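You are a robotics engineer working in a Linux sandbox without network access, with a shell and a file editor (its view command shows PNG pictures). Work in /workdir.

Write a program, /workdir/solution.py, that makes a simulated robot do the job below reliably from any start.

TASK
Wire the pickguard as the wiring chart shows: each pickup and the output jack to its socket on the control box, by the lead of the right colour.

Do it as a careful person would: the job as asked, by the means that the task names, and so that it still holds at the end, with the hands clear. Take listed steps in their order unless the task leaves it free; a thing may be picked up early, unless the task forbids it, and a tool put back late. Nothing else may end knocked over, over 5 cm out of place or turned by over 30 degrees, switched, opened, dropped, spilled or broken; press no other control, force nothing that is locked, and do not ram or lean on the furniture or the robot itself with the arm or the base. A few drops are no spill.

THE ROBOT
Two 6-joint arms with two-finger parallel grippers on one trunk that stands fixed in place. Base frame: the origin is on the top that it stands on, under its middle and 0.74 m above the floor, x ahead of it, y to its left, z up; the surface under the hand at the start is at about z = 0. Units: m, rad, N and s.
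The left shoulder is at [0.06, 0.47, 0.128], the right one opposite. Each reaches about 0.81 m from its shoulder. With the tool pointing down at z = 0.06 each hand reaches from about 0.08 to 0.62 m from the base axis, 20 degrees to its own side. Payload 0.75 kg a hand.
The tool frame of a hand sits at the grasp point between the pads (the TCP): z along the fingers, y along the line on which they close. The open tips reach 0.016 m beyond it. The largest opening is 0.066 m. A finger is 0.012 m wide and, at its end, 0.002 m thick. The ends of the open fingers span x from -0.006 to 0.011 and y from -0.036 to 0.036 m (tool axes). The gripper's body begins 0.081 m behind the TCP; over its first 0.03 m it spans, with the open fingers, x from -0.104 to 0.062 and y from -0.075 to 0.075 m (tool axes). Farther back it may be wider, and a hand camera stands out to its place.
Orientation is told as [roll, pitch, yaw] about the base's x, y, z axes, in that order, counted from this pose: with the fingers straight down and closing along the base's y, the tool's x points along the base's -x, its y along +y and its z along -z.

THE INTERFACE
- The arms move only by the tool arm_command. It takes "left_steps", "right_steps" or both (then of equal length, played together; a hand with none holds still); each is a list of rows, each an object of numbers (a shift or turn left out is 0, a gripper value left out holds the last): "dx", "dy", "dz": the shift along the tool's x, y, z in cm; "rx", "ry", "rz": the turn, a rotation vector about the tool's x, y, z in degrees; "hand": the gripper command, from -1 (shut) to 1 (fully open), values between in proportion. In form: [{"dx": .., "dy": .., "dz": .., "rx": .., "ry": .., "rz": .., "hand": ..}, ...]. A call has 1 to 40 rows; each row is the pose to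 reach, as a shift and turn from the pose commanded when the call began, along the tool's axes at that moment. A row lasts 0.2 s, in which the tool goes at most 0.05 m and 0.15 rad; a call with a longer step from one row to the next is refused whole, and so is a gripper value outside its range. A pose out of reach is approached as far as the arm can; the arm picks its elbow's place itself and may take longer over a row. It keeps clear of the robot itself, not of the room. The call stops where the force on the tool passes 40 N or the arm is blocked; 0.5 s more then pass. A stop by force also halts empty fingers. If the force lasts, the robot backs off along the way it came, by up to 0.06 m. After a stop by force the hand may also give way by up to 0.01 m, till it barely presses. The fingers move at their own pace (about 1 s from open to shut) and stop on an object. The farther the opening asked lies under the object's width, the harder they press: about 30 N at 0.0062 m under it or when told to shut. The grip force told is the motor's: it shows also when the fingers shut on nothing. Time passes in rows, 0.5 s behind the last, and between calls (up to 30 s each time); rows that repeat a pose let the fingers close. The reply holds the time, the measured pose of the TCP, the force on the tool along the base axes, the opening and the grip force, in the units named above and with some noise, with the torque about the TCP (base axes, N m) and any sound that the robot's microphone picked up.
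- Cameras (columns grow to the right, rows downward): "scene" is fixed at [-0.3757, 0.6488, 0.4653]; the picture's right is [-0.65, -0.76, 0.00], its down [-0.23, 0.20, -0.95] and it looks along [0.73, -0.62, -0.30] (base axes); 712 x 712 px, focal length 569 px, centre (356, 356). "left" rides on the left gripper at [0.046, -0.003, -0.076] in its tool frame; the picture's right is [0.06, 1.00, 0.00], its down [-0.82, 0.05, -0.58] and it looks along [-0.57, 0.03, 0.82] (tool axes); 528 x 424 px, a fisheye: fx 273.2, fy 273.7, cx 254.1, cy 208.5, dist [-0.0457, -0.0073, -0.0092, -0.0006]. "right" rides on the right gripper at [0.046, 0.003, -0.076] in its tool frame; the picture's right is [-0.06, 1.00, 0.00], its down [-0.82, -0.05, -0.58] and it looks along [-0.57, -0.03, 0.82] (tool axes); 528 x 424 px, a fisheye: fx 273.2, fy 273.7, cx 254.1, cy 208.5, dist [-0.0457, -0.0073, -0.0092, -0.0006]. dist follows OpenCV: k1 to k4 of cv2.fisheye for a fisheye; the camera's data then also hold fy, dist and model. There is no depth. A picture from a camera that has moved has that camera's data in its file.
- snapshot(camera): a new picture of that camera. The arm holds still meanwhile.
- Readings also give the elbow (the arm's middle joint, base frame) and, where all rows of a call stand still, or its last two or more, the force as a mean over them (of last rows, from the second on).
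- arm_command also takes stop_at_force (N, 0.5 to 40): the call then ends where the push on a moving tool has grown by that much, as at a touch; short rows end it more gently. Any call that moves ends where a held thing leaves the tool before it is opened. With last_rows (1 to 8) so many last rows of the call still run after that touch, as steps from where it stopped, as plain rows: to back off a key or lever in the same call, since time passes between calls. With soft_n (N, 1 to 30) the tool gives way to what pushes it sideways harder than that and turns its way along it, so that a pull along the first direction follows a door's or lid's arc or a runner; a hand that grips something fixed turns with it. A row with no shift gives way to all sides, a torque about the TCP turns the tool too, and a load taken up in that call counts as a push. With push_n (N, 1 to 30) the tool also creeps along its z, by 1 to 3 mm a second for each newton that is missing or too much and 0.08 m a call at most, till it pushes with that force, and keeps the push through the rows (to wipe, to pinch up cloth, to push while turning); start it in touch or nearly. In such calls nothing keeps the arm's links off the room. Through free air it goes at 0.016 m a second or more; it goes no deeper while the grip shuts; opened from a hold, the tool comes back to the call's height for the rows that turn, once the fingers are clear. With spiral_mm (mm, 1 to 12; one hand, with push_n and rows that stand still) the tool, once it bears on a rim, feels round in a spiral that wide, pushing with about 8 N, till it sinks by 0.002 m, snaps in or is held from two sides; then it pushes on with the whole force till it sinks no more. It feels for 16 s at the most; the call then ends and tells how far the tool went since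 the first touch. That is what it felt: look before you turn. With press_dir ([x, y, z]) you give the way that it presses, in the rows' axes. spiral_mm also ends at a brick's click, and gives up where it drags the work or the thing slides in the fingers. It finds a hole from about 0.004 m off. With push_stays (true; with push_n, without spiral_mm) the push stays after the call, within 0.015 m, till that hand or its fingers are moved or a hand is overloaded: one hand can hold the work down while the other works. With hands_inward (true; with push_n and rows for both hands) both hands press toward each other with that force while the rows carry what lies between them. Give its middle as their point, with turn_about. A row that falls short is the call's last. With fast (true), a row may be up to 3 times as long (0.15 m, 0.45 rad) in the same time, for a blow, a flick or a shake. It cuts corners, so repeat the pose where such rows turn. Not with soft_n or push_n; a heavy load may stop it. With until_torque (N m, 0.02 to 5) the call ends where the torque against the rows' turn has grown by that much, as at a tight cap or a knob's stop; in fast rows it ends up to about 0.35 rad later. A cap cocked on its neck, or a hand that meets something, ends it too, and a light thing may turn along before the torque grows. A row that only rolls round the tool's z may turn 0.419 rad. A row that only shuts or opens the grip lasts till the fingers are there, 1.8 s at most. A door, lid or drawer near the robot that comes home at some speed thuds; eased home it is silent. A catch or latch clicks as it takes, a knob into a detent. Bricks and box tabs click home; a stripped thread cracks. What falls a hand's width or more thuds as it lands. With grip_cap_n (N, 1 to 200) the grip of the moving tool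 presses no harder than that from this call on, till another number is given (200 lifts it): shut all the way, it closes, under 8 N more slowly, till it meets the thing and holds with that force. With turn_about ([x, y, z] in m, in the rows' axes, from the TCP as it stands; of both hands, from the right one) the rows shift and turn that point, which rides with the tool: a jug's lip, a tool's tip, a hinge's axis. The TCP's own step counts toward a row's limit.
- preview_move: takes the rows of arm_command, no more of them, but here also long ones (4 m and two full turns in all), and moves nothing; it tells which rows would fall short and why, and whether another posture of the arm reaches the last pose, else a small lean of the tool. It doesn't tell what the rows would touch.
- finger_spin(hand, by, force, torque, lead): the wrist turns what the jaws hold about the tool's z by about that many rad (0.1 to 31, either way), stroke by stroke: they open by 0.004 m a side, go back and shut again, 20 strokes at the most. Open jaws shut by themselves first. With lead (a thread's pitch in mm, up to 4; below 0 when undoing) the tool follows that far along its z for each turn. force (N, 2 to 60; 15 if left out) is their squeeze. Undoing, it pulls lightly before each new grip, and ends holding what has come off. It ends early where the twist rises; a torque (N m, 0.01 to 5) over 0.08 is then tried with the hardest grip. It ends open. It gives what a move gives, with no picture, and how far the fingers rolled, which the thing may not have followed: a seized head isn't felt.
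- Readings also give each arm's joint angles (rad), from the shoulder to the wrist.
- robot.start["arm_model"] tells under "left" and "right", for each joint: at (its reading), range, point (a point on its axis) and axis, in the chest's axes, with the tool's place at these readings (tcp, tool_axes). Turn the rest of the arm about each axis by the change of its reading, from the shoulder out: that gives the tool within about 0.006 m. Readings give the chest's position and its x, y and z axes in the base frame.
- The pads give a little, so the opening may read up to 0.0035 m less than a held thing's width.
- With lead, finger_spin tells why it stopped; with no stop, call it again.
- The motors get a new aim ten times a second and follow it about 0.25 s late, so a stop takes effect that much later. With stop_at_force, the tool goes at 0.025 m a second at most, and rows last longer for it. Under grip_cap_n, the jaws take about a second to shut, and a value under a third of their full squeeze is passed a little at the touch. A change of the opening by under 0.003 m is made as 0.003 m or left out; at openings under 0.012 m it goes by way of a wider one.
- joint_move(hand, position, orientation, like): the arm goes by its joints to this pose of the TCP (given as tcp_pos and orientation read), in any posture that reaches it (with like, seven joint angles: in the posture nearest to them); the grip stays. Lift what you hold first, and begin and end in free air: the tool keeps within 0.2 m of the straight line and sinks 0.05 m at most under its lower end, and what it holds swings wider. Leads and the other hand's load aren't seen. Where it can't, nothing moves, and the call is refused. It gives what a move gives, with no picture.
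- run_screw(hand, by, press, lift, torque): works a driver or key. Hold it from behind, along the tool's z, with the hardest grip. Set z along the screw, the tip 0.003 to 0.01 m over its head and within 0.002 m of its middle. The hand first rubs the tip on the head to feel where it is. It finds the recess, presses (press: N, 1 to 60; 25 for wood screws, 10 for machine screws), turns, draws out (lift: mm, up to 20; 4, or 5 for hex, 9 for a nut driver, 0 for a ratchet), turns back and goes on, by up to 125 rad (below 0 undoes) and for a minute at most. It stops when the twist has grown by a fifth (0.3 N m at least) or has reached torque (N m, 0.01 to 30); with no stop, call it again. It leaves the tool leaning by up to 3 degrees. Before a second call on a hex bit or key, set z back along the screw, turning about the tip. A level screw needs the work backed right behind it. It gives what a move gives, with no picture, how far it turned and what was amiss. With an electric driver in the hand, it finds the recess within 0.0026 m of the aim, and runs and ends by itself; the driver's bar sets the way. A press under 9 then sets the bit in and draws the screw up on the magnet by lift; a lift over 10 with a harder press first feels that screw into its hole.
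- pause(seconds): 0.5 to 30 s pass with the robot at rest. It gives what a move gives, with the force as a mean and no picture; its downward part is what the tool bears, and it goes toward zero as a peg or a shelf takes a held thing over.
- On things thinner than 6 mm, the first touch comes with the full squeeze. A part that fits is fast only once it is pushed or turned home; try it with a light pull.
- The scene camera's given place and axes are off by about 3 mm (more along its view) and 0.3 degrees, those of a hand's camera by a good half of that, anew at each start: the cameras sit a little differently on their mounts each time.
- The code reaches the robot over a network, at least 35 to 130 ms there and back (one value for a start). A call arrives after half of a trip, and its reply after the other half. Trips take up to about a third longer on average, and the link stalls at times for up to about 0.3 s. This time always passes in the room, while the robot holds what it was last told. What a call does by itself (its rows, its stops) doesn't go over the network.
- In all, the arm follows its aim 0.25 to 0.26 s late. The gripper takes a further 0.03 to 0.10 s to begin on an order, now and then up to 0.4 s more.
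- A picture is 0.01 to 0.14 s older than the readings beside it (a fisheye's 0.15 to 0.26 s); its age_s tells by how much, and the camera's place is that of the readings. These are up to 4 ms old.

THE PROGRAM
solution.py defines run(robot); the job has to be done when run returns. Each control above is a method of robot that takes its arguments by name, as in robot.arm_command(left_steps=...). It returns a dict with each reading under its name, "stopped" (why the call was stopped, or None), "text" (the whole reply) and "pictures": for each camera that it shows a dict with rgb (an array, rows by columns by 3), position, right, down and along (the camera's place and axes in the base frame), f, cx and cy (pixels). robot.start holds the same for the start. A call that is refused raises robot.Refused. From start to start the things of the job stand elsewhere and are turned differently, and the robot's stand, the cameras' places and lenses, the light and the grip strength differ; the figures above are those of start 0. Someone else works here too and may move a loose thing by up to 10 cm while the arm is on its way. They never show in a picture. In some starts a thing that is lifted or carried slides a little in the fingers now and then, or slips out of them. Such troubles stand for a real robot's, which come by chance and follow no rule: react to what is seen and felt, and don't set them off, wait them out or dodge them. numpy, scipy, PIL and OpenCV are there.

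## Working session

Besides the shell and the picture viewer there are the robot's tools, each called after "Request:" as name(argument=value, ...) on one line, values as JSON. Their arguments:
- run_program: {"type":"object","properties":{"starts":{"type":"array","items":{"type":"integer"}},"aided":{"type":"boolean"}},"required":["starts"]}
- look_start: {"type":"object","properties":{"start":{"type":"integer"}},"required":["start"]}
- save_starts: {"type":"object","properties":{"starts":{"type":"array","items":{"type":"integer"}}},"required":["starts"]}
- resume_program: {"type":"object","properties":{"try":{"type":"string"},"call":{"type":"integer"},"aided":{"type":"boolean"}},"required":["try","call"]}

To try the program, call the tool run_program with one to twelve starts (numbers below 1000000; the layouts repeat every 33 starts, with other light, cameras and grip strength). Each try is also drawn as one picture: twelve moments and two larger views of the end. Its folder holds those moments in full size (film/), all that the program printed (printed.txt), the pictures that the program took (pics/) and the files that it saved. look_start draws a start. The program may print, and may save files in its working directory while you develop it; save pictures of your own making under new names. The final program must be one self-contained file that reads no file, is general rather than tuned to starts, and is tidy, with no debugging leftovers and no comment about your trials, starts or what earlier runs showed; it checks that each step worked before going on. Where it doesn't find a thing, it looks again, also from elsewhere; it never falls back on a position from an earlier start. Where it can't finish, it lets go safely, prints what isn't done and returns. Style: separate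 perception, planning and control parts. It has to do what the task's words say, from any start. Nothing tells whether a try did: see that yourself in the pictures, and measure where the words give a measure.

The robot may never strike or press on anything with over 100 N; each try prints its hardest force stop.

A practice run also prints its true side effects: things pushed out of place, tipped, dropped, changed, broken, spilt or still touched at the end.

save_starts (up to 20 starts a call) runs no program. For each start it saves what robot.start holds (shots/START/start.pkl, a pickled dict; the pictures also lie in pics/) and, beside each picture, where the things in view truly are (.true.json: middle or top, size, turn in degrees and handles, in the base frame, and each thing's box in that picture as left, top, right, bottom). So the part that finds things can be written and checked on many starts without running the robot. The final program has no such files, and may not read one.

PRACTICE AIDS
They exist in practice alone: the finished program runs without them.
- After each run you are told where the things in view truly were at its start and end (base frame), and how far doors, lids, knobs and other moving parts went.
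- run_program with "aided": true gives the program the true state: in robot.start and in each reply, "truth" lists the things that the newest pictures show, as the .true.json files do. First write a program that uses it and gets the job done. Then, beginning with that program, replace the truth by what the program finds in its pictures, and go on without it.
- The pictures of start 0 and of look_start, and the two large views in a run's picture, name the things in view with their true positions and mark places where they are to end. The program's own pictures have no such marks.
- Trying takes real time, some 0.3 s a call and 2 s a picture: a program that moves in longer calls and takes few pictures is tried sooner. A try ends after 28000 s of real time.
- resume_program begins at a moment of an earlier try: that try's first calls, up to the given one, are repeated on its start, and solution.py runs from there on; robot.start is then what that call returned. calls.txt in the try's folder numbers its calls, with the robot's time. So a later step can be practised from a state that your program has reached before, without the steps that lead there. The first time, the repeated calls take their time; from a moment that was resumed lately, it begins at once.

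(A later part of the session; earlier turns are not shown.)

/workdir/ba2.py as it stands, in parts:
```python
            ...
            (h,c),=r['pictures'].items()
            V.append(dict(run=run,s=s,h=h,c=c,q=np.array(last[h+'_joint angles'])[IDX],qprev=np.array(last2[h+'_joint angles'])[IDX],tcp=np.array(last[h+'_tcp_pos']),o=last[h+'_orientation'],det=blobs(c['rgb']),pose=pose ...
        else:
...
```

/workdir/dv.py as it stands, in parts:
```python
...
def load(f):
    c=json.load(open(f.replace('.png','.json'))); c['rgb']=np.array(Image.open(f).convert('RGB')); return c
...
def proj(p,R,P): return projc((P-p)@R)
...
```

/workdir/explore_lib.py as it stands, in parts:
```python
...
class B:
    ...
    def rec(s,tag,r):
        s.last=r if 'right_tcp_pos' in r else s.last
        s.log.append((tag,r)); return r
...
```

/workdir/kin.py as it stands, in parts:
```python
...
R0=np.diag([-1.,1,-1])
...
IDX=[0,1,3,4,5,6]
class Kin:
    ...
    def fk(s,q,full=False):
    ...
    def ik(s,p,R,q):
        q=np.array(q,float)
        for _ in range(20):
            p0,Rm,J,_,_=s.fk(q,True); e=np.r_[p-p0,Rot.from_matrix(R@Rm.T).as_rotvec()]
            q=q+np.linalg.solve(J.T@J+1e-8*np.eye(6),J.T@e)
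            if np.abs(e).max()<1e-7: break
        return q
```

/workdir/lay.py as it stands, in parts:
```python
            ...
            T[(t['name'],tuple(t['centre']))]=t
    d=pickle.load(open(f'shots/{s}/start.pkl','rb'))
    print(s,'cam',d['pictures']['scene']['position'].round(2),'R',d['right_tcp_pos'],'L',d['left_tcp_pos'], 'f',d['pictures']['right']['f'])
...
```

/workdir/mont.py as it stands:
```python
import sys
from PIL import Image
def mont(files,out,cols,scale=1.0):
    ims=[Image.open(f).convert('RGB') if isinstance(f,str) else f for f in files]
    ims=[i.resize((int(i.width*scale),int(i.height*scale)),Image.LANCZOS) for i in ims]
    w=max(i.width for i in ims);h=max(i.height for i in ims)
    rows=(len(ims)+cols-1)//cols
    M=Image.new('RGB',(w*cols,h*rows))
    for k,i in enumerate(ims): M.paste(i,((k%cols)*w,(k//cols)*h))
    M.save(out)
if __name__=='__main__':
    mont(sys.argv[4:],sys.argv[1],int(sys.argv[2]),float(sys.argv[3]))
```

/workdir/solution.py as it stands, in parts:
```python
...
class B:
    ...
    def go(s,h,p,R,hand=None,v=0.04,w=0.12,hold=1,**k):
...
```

View /workdir/v/mos.png

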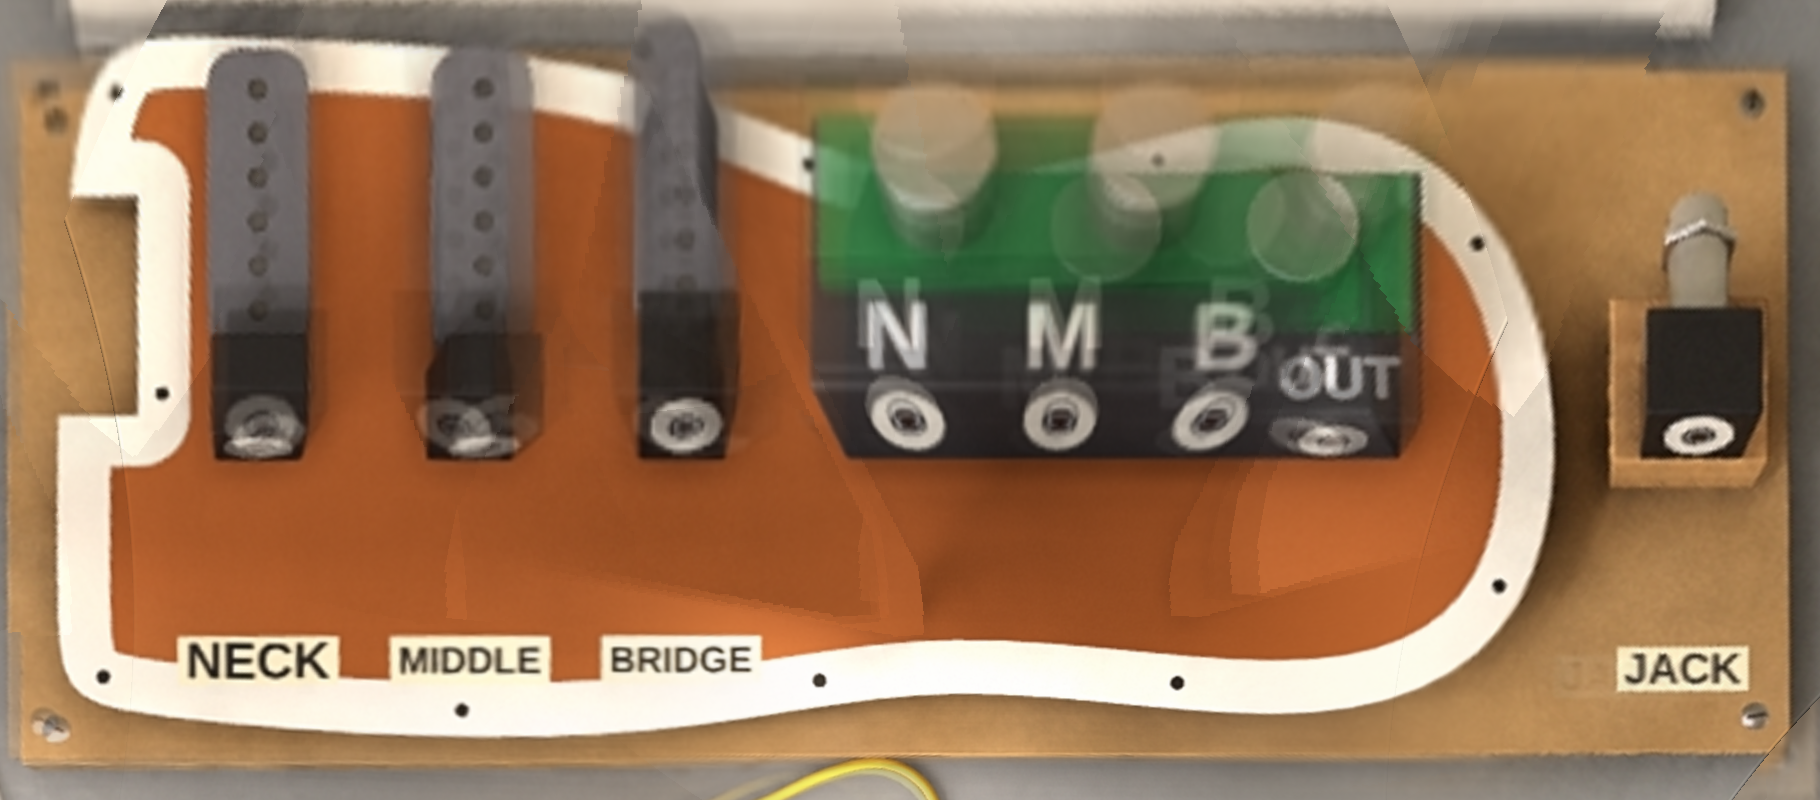

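```bash
cd /workdir; cat > kfit.py <<'E'
from dv import *
from kin import *
np.set_printoptions(precision=2)
P,V,board=pickle.load(open('ba2.pkl','rb'))
st=pickle.load(open('shots/0/start.pkl','rb')); KN={h:Kin(st,h) for h in ['left','right']}
V=[v for v in V if v['s']==0 and len(v['obs'])>=6 and v['h']=='right']
def grav(k,q):
    p,R,J,A,Pj=k.fk(q,True)
    com=[Pj[0],(Pj[1]+Pj[2])/2,(Pj[2]+Pj[3])/2,(Pj[3]+Pj[4])/2,(Pj[4]+Pj[5])/2,p-R[:,2]*0.09]; m=[0.8,0.8,0.3,0.4,0.2,0.7]
    return np.array([sum(A[i]@np.cross(com[j]-Pj[i],[0,0,-9.81*m[j]]) for j in range(i,6)) for i in range(6)])
for v in V:
    k=KN[v['h']]; p,R,J,A,Pj=k.fk(v['q'],True); v['J']=J; v['g']=grav(k,v['q']); v['d']=np.sign(v['q']-v['qprev'])*(abs(v['q']-v['qprev'])>0.002); v['Rt']=R
def model(x,v,use):
    dq=x[5:11]+use[0]*x[11:17]*v['g']+use[1]*x[17:23]*v['d']+use[2]*x[29:35]*np.tanh(v['g']/0.1)
    k=KN[v['h']]; p0,R0_=k.fk(v['q']); p1,R1=k.fk(v['q']+dq); D=R1@R0_.T
    p,R=v['pose']; pc=p1+D@(p-p0)+R1@x[23:26]; Rc=Rot.from_rotvec(R1@x[26:29]).as_matrix()@D@R
    Rw=Rot.from_euler('z',x[3]).as_matrix(); t=np.array([0.403,-0.177,0])+x[:3]
    return Rw.T@(pc-t)/(1+x[4]),Rw.T@Rc
for use in [(0,0,0),(1,0,0),(1,1,0),(1,1,1)]:
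    def res(x):
        r=[]
        for v in V:
            k=[a for a,b in v['obs']];U=np.array([b for a,b in v['obs']]); r.append((proj(*model(x,v,use),P[k])-U).ravel()/0.5)
        return np.concatenate(r+[x[:5]/0.05,x[5:11]/0.04,x[11:17]/0.02,x[17:23]/0.01,x[23:26]/0.002,x[26:29]/0.003,x[29:35]/0.01])
    s=least_squares(res,np.zeros(35),x_scale=0.01,loss='soft_l1'); x=s.x
    cov=np.linalg.inv(s.jac.T@s.jac); sd=np.sqrt(np.diag(cov))
    print(use,'rms px',np.sqrt(np.mean(s.fun[:-35]**2))*0.5)
    print(' board',x[:5]*1000,sd[:5]*1000,'\n off',x[5:11]*1000,sd[5:11]*1000,'\n comp',x[11:17]*1000,sd[11:17]*1000,'\n back',x[17:23]*1000,'sgn',x[29:35]*1000,'\n cam',x[23:29]*1000)
    E=[]
    for v in V:
        p,R=model(x,v,use); E.append(np.r_[v['cur'][0]-p,Rot.from_matrix(v['cur'][1]@R.T).as_rotvec()]*1000)
    print(' pose sd',np.std(E,0))
print(np.array([v['g'] for v in V])[::4])
E
python3 kfit.py
```

```text
(0, 0, 0) rms px 0.3798063625625258
 board [  5.35   4.91   0.63 -10.63   4.24] [ 9.17 10.72  0.43 30.76  0.49] 
 off [  6.67   0.01  -4.12 -50.86  -6.91  -8.81] [30.76  0.82  0.72  0.34  0.82  3.02] 
 comp [-0.  0. -0.  0. -0. -0.] [20. 20. 20. 20. 20. 20.] 
 back [-0. -0.  0. -0. -0.  0.] sgn [0. 0. 0. 0. 0. 0.] 
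 cam [-1.81  1.89 -0.42  1.94  3.17 -0.04]
 pose sd [0.92 0.62 0.98 1.53 3.73 1.57]
(1, 0, 0) rms px 0.373110117233903
 board [  5.57   5.    -0.75 -10.61   4.62] [ 9.17 10.72  0.94 30.76  0.53] 
 off [  6.68   2.4   -2.95 -50.93  -7.11  -8.76] [30.76  2.34  1.89  0.38  0.99  3.02] 
 comp [ 0.   -0.16 -0.52  5.01  2.84 -0.03] [20.    0.16  0.43  2.76  2.65 20.  ] 
 back [-0. -0.  0. -0. -0. -0.] sgn [0. 0. 0. 0. 0. 0.] 
 cam [-1.81  1.87  0.48  1.81  3.26 -0.  ]
 pose sd [0.92 0.64 0.99 1.54 3.91 1.61]
(1, 1, 0) rms px 0.3504942484752567
 board [  5.43   5.02  -0.03 -10.73   4.25] [ 9.17 10.72  0.96 30.77  0.54] 
 off [  6.72   2.54  -4.09 -50.89  -6.16  -8.75] [30.77  2.46  2.    0.38  0.99  3.02] 
 comp [-0.   -0.19 -0.31  4.61  3.08  0.01] [20.    0.17  0.43  2.9   2.73 20.  ] 
 back [-0.25 -0.04 -0.4  -0.18 -0.13 -0.59] sgn [0. 0. 0. 0. 0. 0.] 
 cam [-1.84  1.86 -0.06  1.26  3.14 -0.05]
 pose sd [0.91 0.61 1.02 1.6  4.03 1.6 ]
(1, 1, 1) rms px 0.3493342226098672
 board [  5.4    5.01  -0.08 -10.7    4.2 ] [ 9.17 10.72  0.96 30.77  0.56] 
 off [  6.7    2.35  -3.76 -50.84  -6.09  -8.79] [30.77  9.98  9.89  0.41  1.01  3.03] 
 comp [-0.   -0.19 -0.33  7.59  6.99 -0.  ] [20.    0.17  0.43  6.71  6.08 20.  ] 
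 back [-0.24 -0.02 -0.39 -0.21 -0.13 -0.6 ] sgn [ 0.    0.15 -0.23 -0.72 -0.78 -0.01] 
 cam [-1.83  1.86  0.    1.28  3.08 -0.07]
 pose sd [0.91 0.61 1.03 1.59 4.01 1.6 ]
[[ 0.    4.31  3.9  -0.   -0.   -0.  ]
 [ 0.    8.9   3.92 -0.   -0.01 -0.  ]
 [ 0.    7.64  3.66  0.   -0.   -0.  ]
 [ 0.    3.87  3.89 -0.   -0.01 -0.  ]
 [ 0.    8.38  3.92 -0.   -0.   -0.  ]
 [ 0.    6.33  3.77 -0.    0.    0.  ]
 [ 0.    4.45  3.77 -0.24  0.16  0.  ]
 [ 0.    4.94  3.17 -0.   -0.01 -0.  ]
 [ 0.    6.04  3.59 -0.01  0.01  0.  ]]
```

```bash
cd /workdir
python3 - <<'E'
import pickle,numpy as np,sys
sys.path.insert(0,'/workdir')
from kin import *
np.set_printoptions(precision=2,suppress=True,linewidth=200)
for s in [0,3,5]:
  st=pickle.load(open(f'shots/{s}/start.pkl','rb')); k=Kin(st,'right')
  L=pickle.load(open(f'runs/006_start{s}/log.pkl','rb'))
  prev=None;A=[];T=[]
  for t,r in L:
    if t[0]=='step':
        q=np.array(r['right_joint angles'])[IDX]
        if prev is None: q0=np.array(last['right_joint angles'])[IDX]; pc,Rc=k.fk(q0)
        d=np.zeros(3); d['xyz'.index(t[1][1])]=t[2]/100; pc=pc+R0@d
        qc=k.ik(pc,Rc,q0); prev=1
        J=k.fk(q,True)[2]; T.append(J.T@np.r_[r['right_force'],r['right_ft_torque']]); A.append(qc-q)
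    if 'right_tcp_pos' in r: last=r
  A=np.array(A);T=np.array(T)
  for j in range(6):
    c=np.polyfit(A[:,j],T[:,j],1); print(s,j,'kp',round(-c[0],1),'res',round(np.std(T[:,j]-np.polyval(c,A[:,j])),3),'tau range',np.percentile(T[:,j],[10,90]),'lag',np.percentile(A[:,j],[10,90])*1000)
# friction torque in big moves
for s in [0,3,5]:
  st=pickle.load(open(f'shots/{s}/start.pkl','rb'))
  L=pickle.load(open(f'runs/006_start{s}/log.pkl','rb'))
  for h in ['right','left']:
    k=Kin(st,h); D=[];T=[];qp=None
    for t,r in L:
      if t=='go':
        q=np.array(r[h+'_joint angles'])[IDX]
        if qp is not None: D.append(q-qp); T.append(k.fk(q,True)[2].T@np.r_[r[h+'_force'],r[h+'_ft_torque']])
        qp=q
    D=np.array(D);T=np.array(T)
    print(s,h,[ (round(float(np.median(T[D[:,j]>0.03,j])),2),round(float(np.median(T[D[:,j]<-0.03,j])),2)) for j in range(6) if (D[:,j]>0.03).any()])
E
```

```text
0 0 kp 24.5 res 0.187 tau range [-0.19  0.3 ] lag [-4.63  2.66]
0 1 kp 18.8 res 0.836 tau range [-0.7   1.47] lag [-32.92  -8.17]
0 2 kp 264.5 res 1.145 tau range [-2.9   3.01] lag [ 6.   23.41]
0 3 kp 66.6 res 0.093 tau range [-0.15  0.11] lag [-1.02  0.25]
0 4 kp -142.1 res 1.052 tau range [-1.8   1.52] lag [0.   9.49]
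0 5 kp 4.9 res 0.022 tau range [-0.04  0.02] lag [-2.73  4.04]
3 0 kp 10.5 res 0.229 tau range [-0.27  0.3 ] lag [3.81 9.98]
3 1 kp 16.3 res 0.959 tau range [-1.07  1.39] lag [-21.96   2.19]
3 2 kp 271.8 res 1.372 tau range [-3.29  3.43] lag [-8.94 10.68]
3 3 kp 50.3 res 0.1 tau range [-0.18  0.1 ] lag [-2.23 -1.74]
3 4 kp -140.8 res 1.249 tau range [-2.05  1.82] lag [ 5.16 15.  ]
3 5 kp 2.5 res 0.023 tau range [-0.04  0.02] lag [ 4.15 11.08]
5 0 kp 44.5 res 0.198 tau range [-0.33  0.28] lag [-10.    -2.33]
5 1 kp 20.3 res 0.918 tau range [-1.08  1.35] lag [-28.99  -3.86]
5 2 kp 255.9 res 1.068 tau range [-3.11  3.03] lag [ 5.68 25.45]
5 3 kp -27.6 res 0.109 tau range [-0.1   0.19] lag [-0.15  1.06]
5 4 kp -183.9 res 1.045 tau range [-1.99  1.71] lag [-8.17  2.22]
5 5 kp 2.3 res 0.024 tau range [-0.02  0.05] lag [-8.99 -0.43]
0 right [(-0.17, -0.12), (0.66, 0.05), (-2.68, 3.02), (-0.04, -0.01), (1.53, -1.67), (-0.0, -0.01)]
0 left [(-0.16, -0.0), (1.27, -0.23), (-4.28, 3.53), (2.57, -2.68), (-0.02, 0.03)]
3 right [(0.01, 0.15), (0.81, -0.08), (-2.94, 3.3), (0.05, 0.09), (1.61, -1.66), (-0.01, 0.01)]
3 left [(-0.17, 0.08), (1.26, -0.17), (-4.01, 3.62), (2.96, -2.46), (0.0, 0.03)]
5 right [(-0.11, -0.03), (0.63, 0.28), (-2.67, 3.05), (-0.19, 0.06), (1.61, -1.67), (-0.01, 0.03)]
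5 left [(-0.4, -0.26), (1.33, -0.17), (-4.03, 3.56), (2.91, -2.75), (-0.03, 0.01)]
```

```bash
cd /workdir; cat > chk.py <<'E'
from dv import *
from kin import *
P,V,board=pickle.load(open('ba2.pkl','rb'))
st=pickle.load(open('shots/0/start.pkl','rb')); k=Kin(st,'right')
off=np.array([6.67,0.01,-4.12,-50.86,-6.91,-8.81])/1000; cam=np.array([-1.81,1.89,-0.42,1.94,3.17,-0.04])/1000
def cp(v,off):
    p0,R0_=k.fk(v['q']); p1,R1=k.fk(v['q']+off); D=R1@R0_.T
    p,R=v['pose']; return p1+D@(p-p0)+R1@cam[:3],Rot.from_rotvec(R1@cam[3:]).as_matrix()@D@R
T=[t for t in json.load(open('shots/0/pics/000_scene.true.json'))['things'] if 'plug' in t['name']]
ims=[]
for i,sel in [(15,[4,5]),(17,[6,7]),(14,[2,3])]:
    v=V[i]; p,R=cp(v,off)
    for j in sel:
        t=T[j]; a=np.radians(t['yaw']+90); u=np.array([np.cos(a),np.sin(a),0]); w=np.array([-u[1],u[0],0])
        S,W=np.meshgrid(np.arange(-0.035,0.035,0.0001),np.arange(-0.015,0.015,0.0001))
        G=np.array(t['centre'])+S[...,None]*u+W[...,None]*w; uv=proj(p,R,G).astype(np.float32)
        im=cv2.remap(v['c']['rgb'],uv[...,0],uv[...,1],cv2.INTER_CUBIC)
        cv2.rectangle(im,(350-235,100),(350+235,200),(0,255,0),1); ims.append(Image.fromarray(im))
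from mont import mont
mont(ims,'v/a.png',2)
E
python3 chk.py
```

```text
(no output)
```

View /workdir/v/a.png

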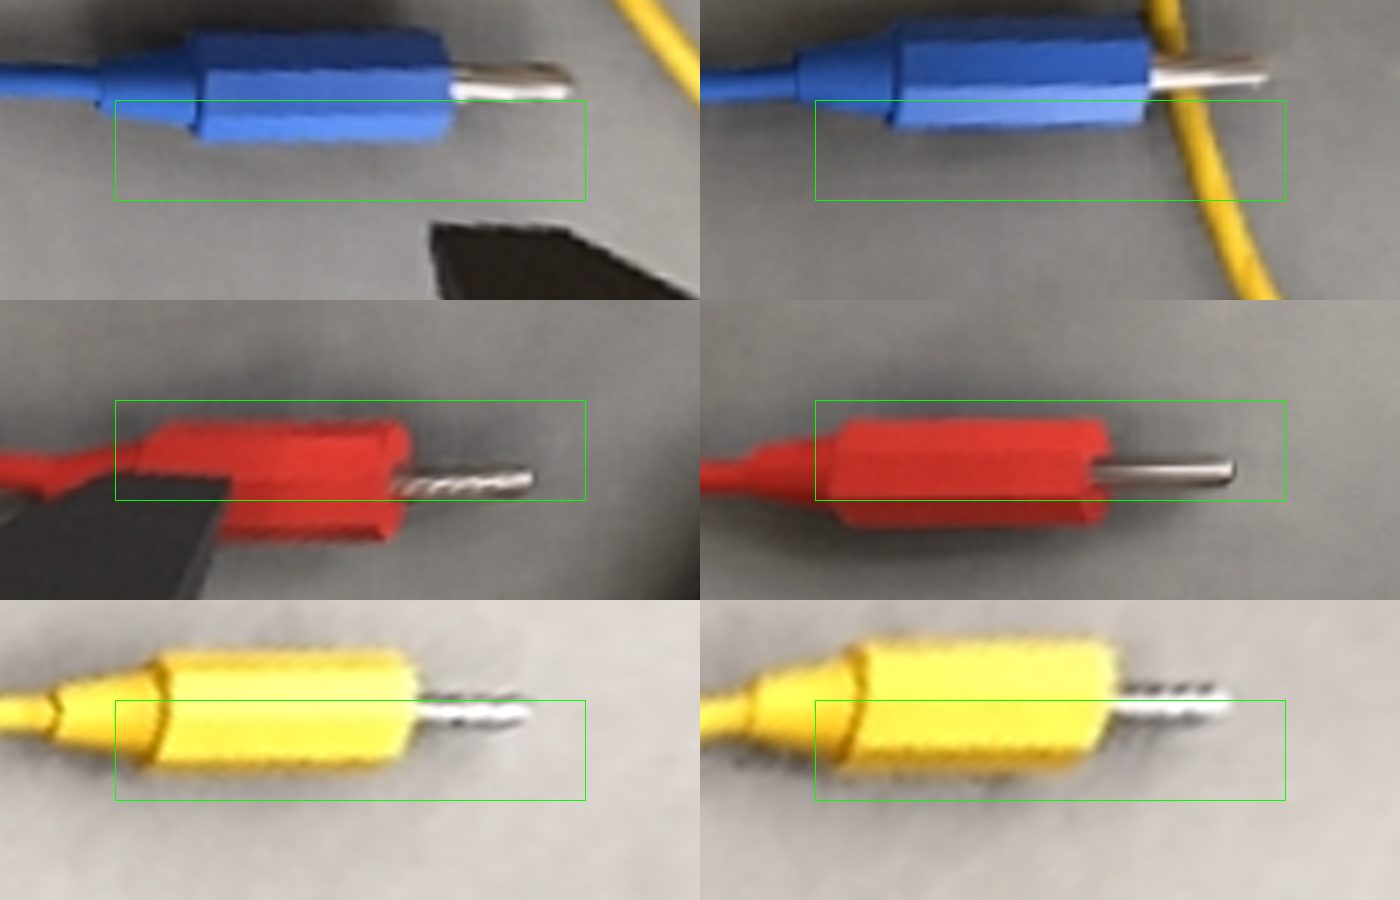

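```bash
cd /workdir; mkdir -p src; cat > src/a_geom.py <<'E'
import numpy as np
import cv2
from scipy import ndimage
from scipy.interpolate import CubicSpline
from scipy.spatial.transform import Rotation

# ============================================================================
# Geometry
# ============================================================================

TOOL_DOWN = np.diag([-1.0, 1.0, -1.0])
UP = np.array([0.0, 0.0, 1.0])
MOVING_JOINTS = [0, 1, 3, 4, 5, 6]


def turn(rotvec):
    """Rotation matrix of a rotation vector."""
    return cv2.Rodrigues(np.asarray(rotvec, float))[0]


def rotvec(matrix):
    return Rotation.from_matrix(matrix).as_rotvec()


def nearest_rotation(matrix):
    u, _, vt = np.linalg.svd(matrix)
    return u @ vt


def tool_axes(angles):
    """Tool axes (columns) for [roll, pitch, yaw]."""
    return Rotation.from_euler("xyz", angles).as_matrix() @ TOOL_DOWN


def wrap(angle):
    return (angle + np.pi) % (2 * np.pi) - np.pi


def heading(yaw):
    return np.array([np.cos(yaw), np.sin(yaw), 0.0])


def unit(vector):
    return vector / (np.linalg.norm(vector, axis=-1, keepdims=True) + 1e-12)


class Chain:
    """Kinematics of one arm."""

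    def __init__(self, start, side):
        model = start["arm_model"][side]
        chest = np.array(start["chest position"])
        self.rest = np.array(model["at"])[MOVING_JOINTS]
        self.limits = np.array(model["range"])[MOVING_JOINTS]
        self.points = np.array(model["point"])[MOVING_JOINTS] + chest
        self.axes = unit(np.array(model["axis"])[MOVING_JOINTS])
        self.tcp = np.array(model["tcp"]) + chest
        self.tool = nearest_rotation(np.array(model["tool_axes"]).T)

    def forward(self, q):
        """Tool position, tool axes and Jacobian at the joint angles q."""
        rot, shift = np.eye(3), np.zeros(3)
        axes, points = np.empty((6, 3)), np.empty((6, 3))
        for i in range(6):
            axes[i], points[i] = rot @ self.axes[i], rot @ self.points[i] + shift
            rot = rot @ turn(self.axes[i] * (q[i] - self.rest[i]))
            shift = points[i] - rot @ self.points[i]
        position = rot @ self.tcp + shift
        return position, rot @ self.tool, np.vstack([np.cross(axes, position - points).T, axes.T])

    def inverse(self, position, axes, seed):
        """Joint angles near seed that give the pose, or None."""
        q = np.array(seed, float)
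        for _ in range(40):
            here, rot, jac = self.forward(q)
            error = np.r_[position - here, rotvec(axes @ rot.T)]
            if np.abs(error).max() < 1e-5:
                return q
            step = np.linalg.solve(jac.T @ jac + 1e-6 * np.eye(6), jac.T @ error)
            q += step * min(1.0, 0.3 / np.abs(step).max())
        return None
E
cat > src/c_arm.py <<'E'


# ============================================================================
# Control
# ============================================================================

FULL_OPENING = 0.066
DEAD_BAND = np.array([3.2, 12.0, 8.0, 3.0, 4.5, 3.0]) * 1e-3   # joint lag that friction holds, rad
JOINT_TOLERANCE = np.array([1.2, 1.2, 1.5, 2.0, 2.0, 4.0]) * 1e-3


class Unreachable(Exception):
    """The arm has no posture for a pose on the way."""


class Arm:
    """One arm, moved in true poses: joint offsets and joint friction are made up for."""

    def __init__(self, robot, side):
        self.robot, self.side = robot, side
        self.chain = Chain(robot.start, side)
        self.offset = np.zeros(6)
        self.read(robot.start)
        self.aim = self.q.copy()

    def read(self, reply):
        self.reply = reply
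        self.read_position = np.array(reply[self.side + "_tcp_pos"])
        self.read_axes = tool_axes(reply[self.side + "_orientation"])
        self.width = reply[self.side + "_gripper_width"]
        self.force = np.array(reply[self.side + "_force"])
        q = np.array(reply[self.side + "_joint angles"])[MOVING_JOINTS]
        position, _, jac = self.chain.forward(q)
        gain = jac[:3].T @ np.linalg.inv(jac[:3] @ jac[:3].T + 0.02 * np.eye(3))
        self.q = q + gain @ (self.read_position - position)

    def pose(self):
        return self.chain.forward(self.q + self.offset)[:2]

    def angles(self):
        """True roll, pitch and yaw; the yaw counts whole turns of the wrist."""
        angles = Rotation.from_matrix(self.pose()[1] @ TOOL_DOWN).as_euler("xyz")
        wound = self.yaw_of(self.q)
        angles[2] = wound + wrap(angles[2] - wound)
        return angles

    def yaw_of(self, q):
        return np.sign(self.chain.axes[0, 2]) * (q[0] - q[5])

    def joints_for(self, position, angles, seed):
        q = self.chain.inverse(position, tool_axes(angles), seed + self.offset)
        if q is None:
            raise Unreachable
        q = q - self.offset
        margin = np.array([0.07, 0.07, 0.07, 0.07, 0.07, 0.07])
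        if np.any(q < self.chain.limits[:, 0] + margin) or np.any(q > self.chain.limits[:, 1] - margin):
            raise Unreachable
        return q

    def path(self, stations, step, swing=0.13):
        """Joint angles along straight lines through (position, angles) stations."""
        position, angles, q, path = self.pose()[0], self.angles(), self.q, []
        for to_position, to_angles in stations:
            shift, rotation = np.subtract(to_position, position), np.subtract(to_angles, angles)
            count = int(np.ceil(max(np.linalg.norm(shift) / step, np.linalg.norm(rotation) / swing, 0.01)))
            for part in np.arange(1, count + 1) / count:
                q = self.joints_for(position + part * shift, angles + part * rotation, q)
                path.append(q)
            position, angles = np.array(to_position, float), np.array(to_angles, float)
        return path

    def aims_along(self, path):
        """Aims that lead each joint by its dead band in the direction in which it has to go."""
        q, lead, aims = self.q.copy(), self.aim - self.q, []
        for target in path:
            moves = np.abs(target - q) > JOINT_TOLERANCE * 0.6
            lead = np.where(moves, np.sign(target - q) * DEAD_BAND, lead)
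            q = np.where(moves, target, q)
            aims.append(q + lead)
        return aims

    def send(self, aims, opening=None, **options):
        """Play joint aims as rows of arm_command."""
        for first in range(0, len(aims), 18):
            position, axes, _ = self.chain.forward(self.aim)
            rows = []
            for aim in aims[first:first + 18]:
                to_position, to_axes, _ = self.chain.forward(aim)
                values = np.r_[axes.T @ (to_position - position) * 100, np.degrees(rotvec(axes.T @ to_axes))]
                rows.append(dict(zip(("dx", "dy", "dz", "rx", "ry", "rz"), map(float, values))))
                if opening is not None:
                    rows[-1]["hand"] = float(np.clip(2 * opening / FULL_OPENING - 1, -1, 1))
            self.read(self.robot.arm_command(**{self.side + "_steps": rows}, **options))
            self.aim = aim.copy()
            if self.reply["stopped"]:
                self.aim = self.q.copy()
                break
        return self.reply

    def play(self, path, opening=None):
        """Follow a joint path in free air, and note where in their dead bands the joints end."""
        before = path[max(len(path) - 2, 0)] if len(path) > 1 else self.q
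        aims = self.aims_along(path)
        self.send(aims, opening)
        lead = np.clip(self.aim - self.q, -DEAD_BAND, DEAD_BAND)
        moved = np.abs(self.q - before) > 0.004
        self.aim = self.q + np.where(moved, np.sign(self.q - before) * DEAD_BAND, lead)

    def move(self, *stations, opening=None, step=0.035, tolerance=0.004):
        self.play(self.path(stations, step), opening)
        self.settle(*stations[-1], tolerance)

    def settle(self, position, angles, tolerance):
        for _ in range(5):
            here, axes = self.pose()
            if (np.linalg.norm(here - position) < tolerance
                    and np.linalg.norm(rotvec(axes @ tool_axes(angles).T)) < 12 * tolerance):
                return True
            self.play([self.joints_for(position, angles, self.q)])
        return False

    def grip(self, opening):
        return self.send([self.aim], opening)
E
cat > dev.py <<'E'


# ---- development logging
import pickle as _pk, time as _tm
class Spy:
    def __init__(s, robot):
        s._r = robot; s.start = robot.start; s.Refused = robot.Refused; s.log = [('start', {}, robot.start)]; s.out = open('trace.txt', 'w'); s.n = 0
    def __getattr__(s, name):
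        f = getattr(s._r, name)
        def call(**k):
            r = f(**k); s.n += 1; s.log.append((name, k, r)); return r
        return call
    def note(s, *a):
        print('[%d]' % s.n, *a, file=s.out); s.out.flush()
    def save(s):
        _pk.dump(s.log, open('log.pkl', 'wb'))
np.set_printoptions(precision=2, suppress=True, linewidth=200)
E
cat > exp1.py <<'E'
def run(robot):
    robot=Spy(robot)
    try: exp(robot)
    finally: robot.save()
def exp(robot):
    a=Arm(robot,'right'); a.offset=np.array([27.7,0.01,-4.12,-50.86,-6.91,-8.81])/1000
    def mv(p,ang,**k):
        n=robot.n; a.move((np.array(p),np.array(ang)),**k)
        robot.note('mv',np.array(p)*1000,'err',(a.pose()[0]-p)*1000,(a.angles()-ang)*1000,'calls',robot.n-n,'F',a.force,a.width,a.reply['stopped'])
    def snap(c='right'):
        r=robot.snapshot(camera=c); robot.note('snap',c,[(t['centre'],t['yaw'],t['tilt']) for t in r['truth'] if t['name']=='blue plug'])
    yaw=np.radians(63); c=np.array([0.245,-0.151,0])-0.0015*heading(yaw)
    mv(c+UP*0.06,(0,0,yaw),opening=0.03); snap()
    mv(c+UP*0.03,(0,0,yaw),tolerance=0.001); snap()
    mv(c+UP*0.018,(0,0,yaw),tolerance=0.0008); snap()
    robot.note(a.grip(0)['text']); snap()
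    mv(c+UP*0.08,(0,0,yaw)); snap(); snap('scene')
    by=0.0104; s=np.array([0.4021,-0.1648,0.0404])+0.060*heading(by+np.pi/2)
    for d,z in [(0.06,0.04),(0.045,0.0),(0.035,0),(0.029,0)]:
        mv(s-d*heading(by)+UP*(0.013+z),(0,0,by),tolerance=0.0008); snap()
    snap('scene')
E
cat src/a_geom.py src/c_arm.py dev.py exp1.py > solution.py
```

```text
(no output)
```

Request:
run_program(starts=[0], aided=true)

```text
start 0: the program ran to its end; ended at 27 s after 37 calls; force stops 0; side effects: guard blue lead a is still touched; picture: runs/007_start0/film.png
truly, at the start (base frame, m): white lead middle [0.28, 0.086, 0.002]; white plug middle [0.191, 0.035, 0.005], turned 108.0 degrees; white plug middle [0.178, 0.075, 0.005], turned 107.0 degrees; yellow lead middle [0.288, -0.111, 0.002]; yellow plug middle [0.226, -0.045, 0.005], turned 33.0 degrees; yellow plug middle [0.261, -0.022, 0.005], turned 33.0 degrees; blue lead middle [0.227, -0.23, 0.002]; blue plug middle [0.245, -0.151, 0.005], turned -27.0 degrees; blue plug middle [0.282, -0.17, 0.005], turned -27.0 degrees; red lead middle [0.277, -0.479, 0.002]; red plug middle [0.203, -0.461, 0.005], turned 60.0 degrees; red plug middle [0.224, -0.425, 0.005], turned 60.0 degrees; long tone bar middle [0.315, 0.37, 0.007], turned 0.0 degrees; bridge plate middle [0.435, 0.31, 0.01], turned 0.0 degrees; plate rest middle [0.435, 0.31, 0.004], turned -90.0 degrees; short tone bar middle [0.305, 0.33, 0.006], turned 0.0 degrees
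truly, at the end (base frame, m): white lead middle [0.28, 0.086, 0.002]; white plug middle [0.191, 0.035, 0.005], turned 108.0 degrees; white plug middle [0.178, 0.075, 0.005], turned 107.0 degrees; yellow lead middle [0.288, -0.111, 0.002]; yellow plug middle [0.226, -0.045, 0.005], turned 33.0 degrees; yellow plug middle [0.261, -0.022, 0.005], turned 33.0 degrees; blue lead middle [0.281, -0.096, 0.016]; blue plug middle [0.375, -0.106, 0.039], turned -90.0 degrees; blue plug middle [0.293, -0.177, 0.006], turned -146.0 degrees; red lead middle [0.277, -0.479, 0.002]; red plug middle [0.224, -0.425, 0.005], turned 60.0 degrees; wiring chart middle [0.634, -0.16, 0.133], turned -90.0 degrees; long tone bar middle [0.315, 0.37, 0.007], turned 0.0 degrees; bridge plate middle [0.435, 0.31, 0.01], turned 0.0 degrees; plate rest middle [0.435, 0.31, 0.004], turned -90.0 degrees; short tone bar middle [0.305, 0.33, 0.006], turned 0.0 degrees
```

```bash
cd /workdir; grep -v '^left\|^chest\|elbow' runs/007_start0/trace.txt; python3 mont.py v/b.png 3 1.2 $(ls runs/007_start0/pics/*_right.png | tail -9)
```

```text
[2] mv [ 244.32 -152.34   60.  ] err [0.14 1.93 0.87] [ 8.44 -4.33  2.77] calls 2 F [ 1.5  2.1 -5.7] 0.03 None
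[3] snap right [([0.245, -0.151, 0.005], -27.0, 90), ([0.282, -0.17, 0.005], -27.0, 90)]
[7] mv [ 244.32 -152.34   30.  ] err [-0.14  0.43  0.41] [ 0.31 -2.67  1.68] calls 4 F [-3.3 -5.5  2. ] 0.03 None
[8] snap right [([0.245, -0.151, 0.005], -27.0, 90), ([0.282, -0.17, 0.005], -27.0, 90)]
[9] mv [ 244.32 -152.34   18.  ] err [ 0.22 -0.47 -0.14] [0.64 3.9  3.64] calls 1 F [0.  1.7 3.7] 0.03 None
[10] snap right [([0.245, -0.151, 0.005], -27.0, 90), ([0.282, -0.17, 0.005], -27.0, 90)]
[11] time: 9.0
right_tcp_pos: [0.245, -0.1566, 0.0165]
right_orientation: [0.04, 0.014, 1.035]
right_force: [0.7, 2.2, 5.1]
right_mean force: [1.11, 1.63, 4.45]
right_ft_torque: [-0.23, 0.2, -0.01]
right_gripper_width: 0.009
right_finger_force: 30.2
right_joint angles: [1.016, 0.253, 0.0, 1.993, 0.051, 0.913, -0.051]
right joints allow a turn about the tool's z of: [2.967, -2.967]
[12] snap right [([0.246, -0.152, 0.005], -27.0, 90), ([0.282, -0.17, 0.005], -27.0, 90)]
[13] mv [ 244.32 -152.34   80.  ] err [0.97 0.43 0.63] [-3.48 -3.97 -3.88] calls 1 F [-0.3  1.5 -5.6] 0.009 None
[14] snap right [([0.247, -0.151, 0.069], -28.0, 90), ([0.285, -0.172, 0.005], -30.0, 90)]
[15] snap scene [([0.247, -0.151, 0.069], -28.0, 90), ([0.285, -0.172, 0.005], -30.0, 90)]
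[17] mv [ 341.48 -105.43   93.4 ] err [ 0.52 -0.1  -0.22] [ 1.77  8.2  -4.27] calls 2 F [ 1.3  0.4 -4.3] 0.009 None
[18] snap right [([0.345, -0.107, 0.08], -90.0, 90), ([0.286, -0.164, 0.005], -138.0, 89)]
[21] mv [ 356.48 -105.27   53.4 ] err [ 0.33 -0.19  0.16] [-2.01 -0.86 -0.04] calls 3 F [-6.7 -8.1 -0.3] 0.009 None
[22] snap right [([0.36, -0.106, 0.042], -90.0, 90), ([0.291, -0.172, 0.005], -141.0, 90)]
[28] mv [ 366.48 -105.17   53.4 ] err [ 1.54 -0.33  0.21] [-3.04 -6.63 -5.24] calls 6 F [ 1.2  1.1 -5.7] 0.009 None
[29] snap right [([0.371, -0.107, 0.041], -90.0, 90), ([0.293, -0.176, 0.005], -145.0, 90)]
[35] mv [ 372.48 -105.1    53.4 ] err [-0.36  0.21 -1.81] [-2.91  4.09  3.46] calls 6 F [ 8.2  8.5 -2. ] 0.009 None
[36] snap right [([0.375, -0.106, 0.039], -90.0, 90), ([0.293, -0.177, 0.006], -146.0, 90)]
[37] snap scene [([0.375, -0.106, 0.039], -90.0, 90), ([0.293, -0.177, 0.006], -146.0, 90)]
```

View /workdir/v/b.png

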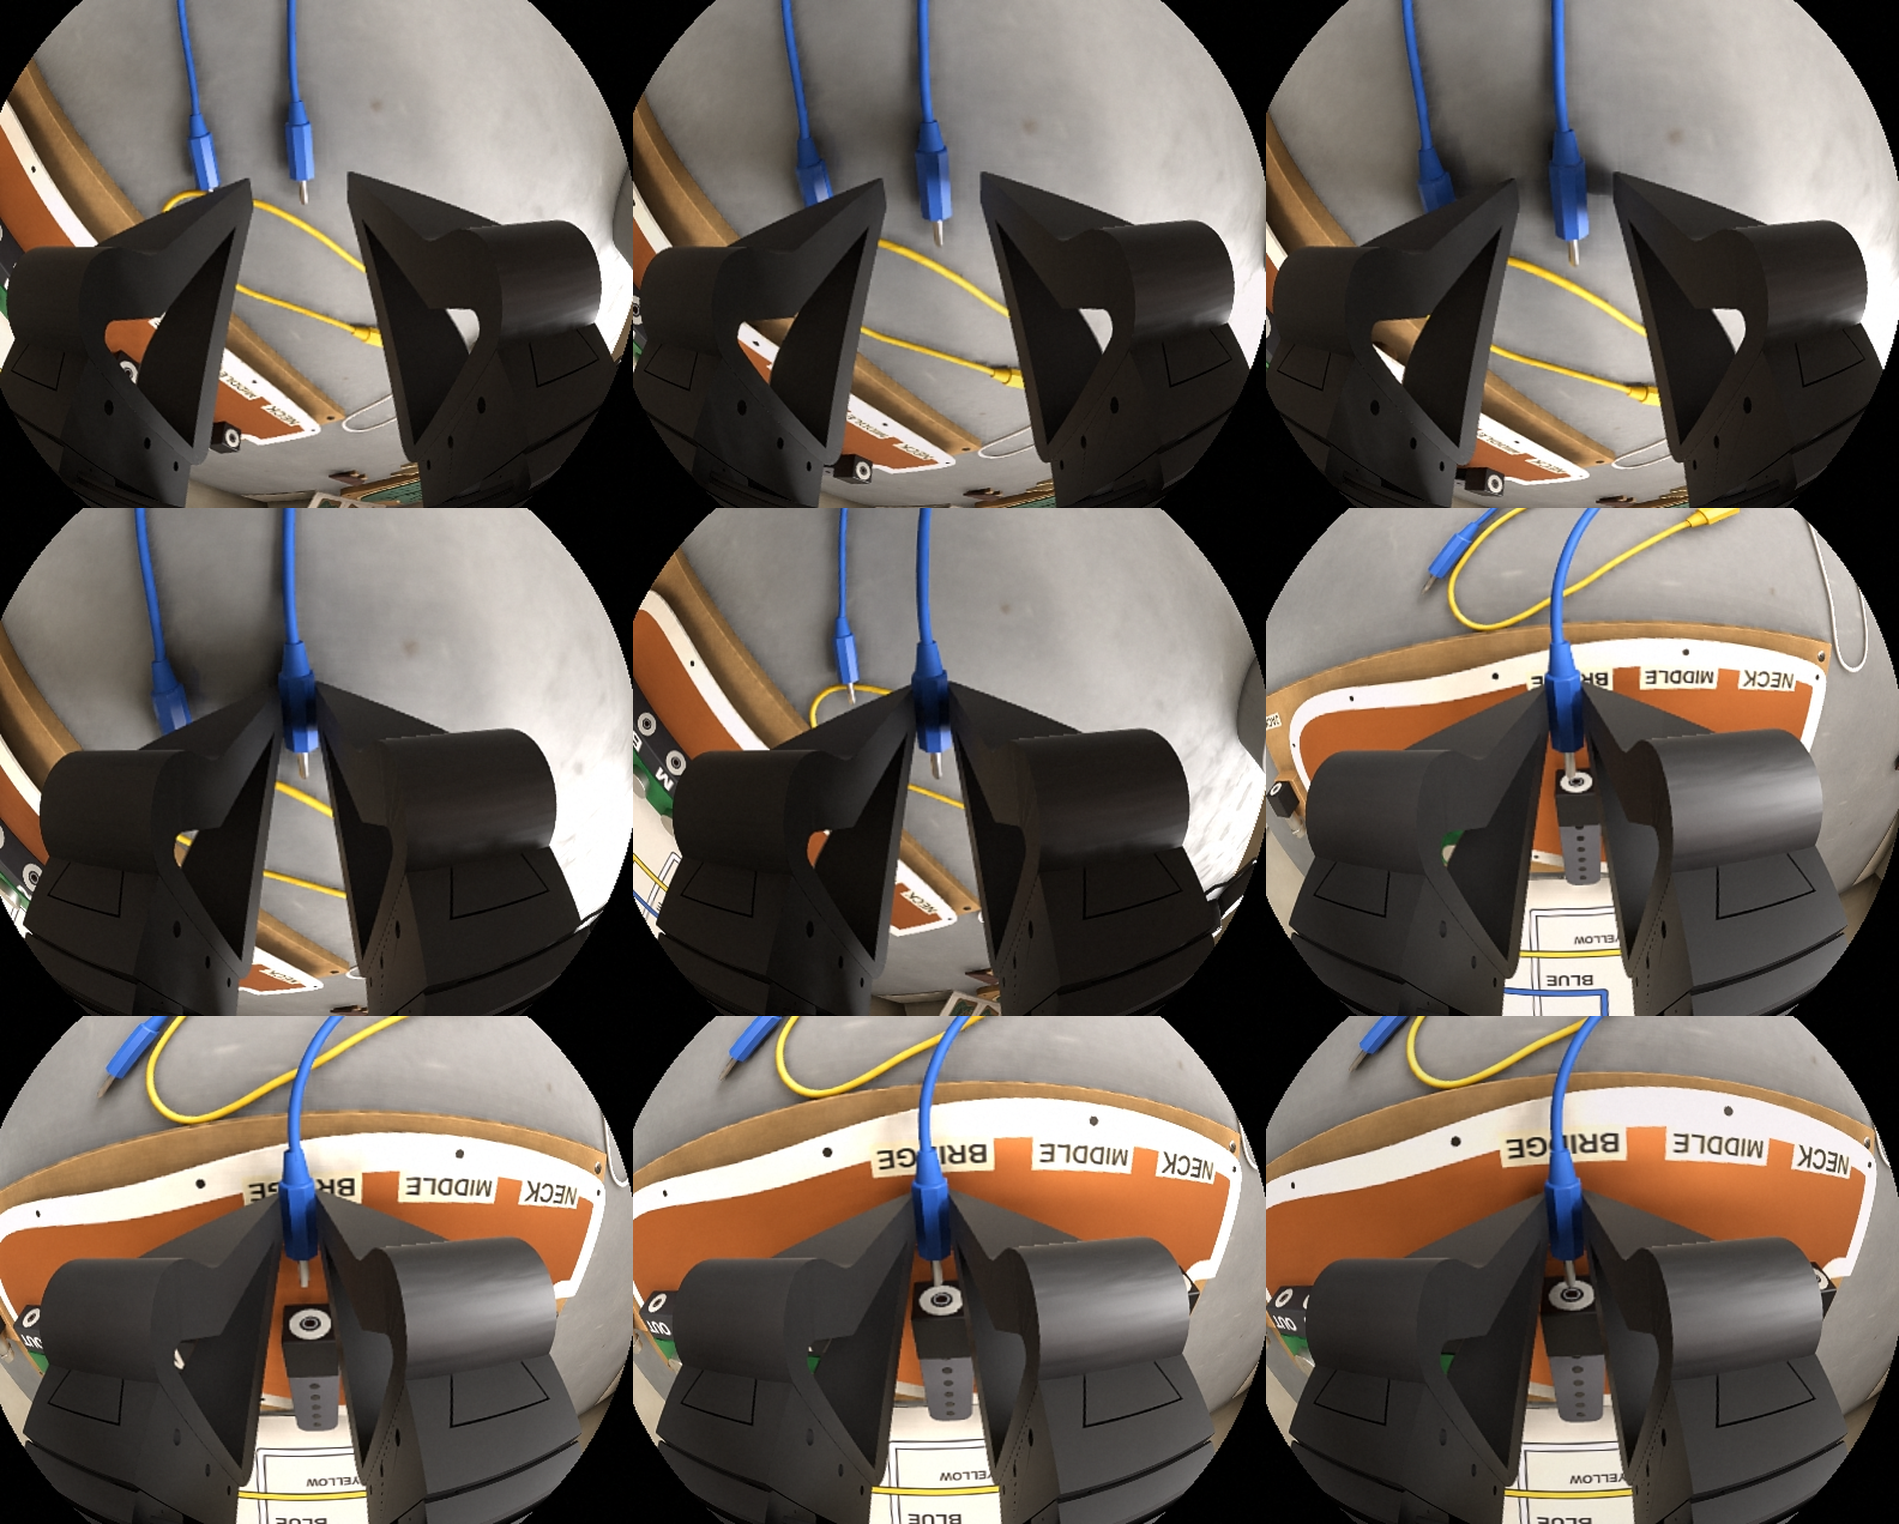

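```bash
cd /workdir; cat > exp1.py <<'E'
def run(robot):
    robot=Spy(robot)
    try: exp(robot)
    finally: robot.save()
def exp(robot):
    a=Arm(robot,'right'); a.offset=np.array([27.7,0.01,-4.12,-50.86,-6.91,-8.81])/1000
    def mv(p,ang,**k):
        n=robot.n; a.move((np.array(p),np.array(ang)),**k)
        robot.note('mv',np.array(p)*1000,'err',(a.pose()[0]-p)*1000,(a.angles()-ang)*1000,'calls',robot.n-n,'F',a.force,a.width,a.reply['stopped'])
    def snap(c='right'):
        r=robot.snapshot(camera=c); robot.note('snap',c,[(t['centre'],t['yaw'],t['tilt']) for t in r['truth'] if t['name']=='blue plug'])
    yaw=np.radians(63); c=np.array([0.245,-0.151,0])-0.0015*heading(yaw)
    mv(c+UP*0.06,(0,0,yaw),opening=0.03)
    mv(c+UP*0.03,(0,0,yaw),tolerance=0.001)
    mv(c+UP*0.018,(0,0,yaw),tolerance=0.0008)
    a.grip(0)
    mv(c+UP*0.08,(0,0,yaw))
    by=0.0104; s=np.array([0.4021,-0.1648,0.0404])+0.060*heading(by+np.pi/2)
    for d,z in [(0.06,0.04),(0.045,0.0),(0.035,0)]:
        mv(s-d*heading(by)+UP*(0.012+z),(0,0,by),tolerance=0.001)
    snap()
    path=[a.joints_for(s-d*heading(by)+UP*0.012,(0,0,by),a.q) for d in np.arange(0.033,-0.015,-0.002)]
    for i,aim in enumerate(a.aims_along(path)):
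        r=a.send([aim])
        robot.note(33-2*i,'pos',(a.pose()[0]-s)*1000,'ang',a.angles()*1000,'lag',(a.aim-a.q)*1000,'F',a.force,r['right_ft_torque'],r['stopped'],[l for l in r['text'].split('\n') if not l.startswith(('left','right','chest','time'))],[k for k in r if not k.startswith(('left','right','chest','time'))][1:-2])
        if i%4==3: snap()
        if a.force[0]<-32: break
    mv(s-0.013*heading(by)+UP*0.012,(0,0,by),tolerance=0.01)
    a.grip(0.022); snap()
    mv(s-0.014*heading(by)+UP*0.06,(0,0,by)); snap(); a.grip(0.066)
    mv(np.array([0.3,-0.13,0.13]),(0,0.3,by)); snap(); snap('scene')
E
cat src/a_geom.py src/c_arm.py dev.py exp1.py > solution.py
```

```text
(no output)
```

Request:
run_program(starts=[0], aided=true)

```text
start 0: the program ran to its end; ended at 59 s after 73 calls; force stops 0; side effects: none; picture: runs/008_start0/film.png
truly, at the start (base frame, m): white lead middle [0.28, 0.086, 0.002]; white plug middle [0.191, 0.035, 0.005], turned 108.0 degrees; white plug middle [0.178, 0.075, 0.005], turned 107.0 degrees; yellow lead middle [0.288, -0.111, 0.002]; yellow plug middle [0.226, -0.045, 0.005], turned 33.0 degrees; yellow plug middle [0.261, -0.022, 0.005], turned 33.0 degrees; blue lead middle [0.227, -0.23, 0.002]; blue plug middle [0.245, -0.151, 0.005], turned -27.0 degrees; blue plug middle [0.282, -0.17, 0.005], turned -27.0 degrees; red lead middle [0.277, -0.479, 0.002]; red plug middle [0.203, -0.461, 0.005], turned 60.0 degrees; red plug middle [0.224, -0.425, 0.005], turned 60.0 degrees; long tone bar middle [0.315, 0.37, 0.007], turned 0.0 degrees; bridge plate middle [0.435, 0.31, 0.01], turned 0.0 degrees; plate rest middle [0.435, 0.31, 0.004], turned -90.0 degrees; short tone bar middle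 [0.305, 0.33, 0.006], turned 0.0 degrees
truly, at the end (base frame, m): white lead middle [0.28, 0.086, 0.002]; white plug middle [0.191, 0.035, 0.005], turned 108.0 degrees; white plug middle [0.178, 0.075, 0.005], turned 107.0 degrees; yellow lead middle [0.288, -0.111, 0.002]; yellow plug middle [0.226, -0.045, 0.005], turned 33.0 degrees; yellow plug middle [0.261, -0.022, 0.005], turned 33.0 degrees; blue lead middle [0.287, -0.089, 0.011]; blue plug middle [0.38, -0.096, 0.031], turned -102.0 degrees; blue plug middle [0.299, -0.181, 0.005], turned -155.0 degrees; red lead middle [0.277, -0.479, 0.002]; red plug middle [0.203, -0.461, 0.005], turned 60.0 degrees; red plug middle [0.224, -0.425, 0.005], turned 60.0 degrees; long tone bar middle [0.315, 0.37, 0.007], turned 0.0 degrees; bridge plate middle [0.435, 0.31, 0.01], turned 0.0 degrees; plate rest middle [0.435, 0.31, 0.004], turned -90.0 degrees; short tone bar middle [0.305, 0.33, 0.006], turned 0.0 degrees
```

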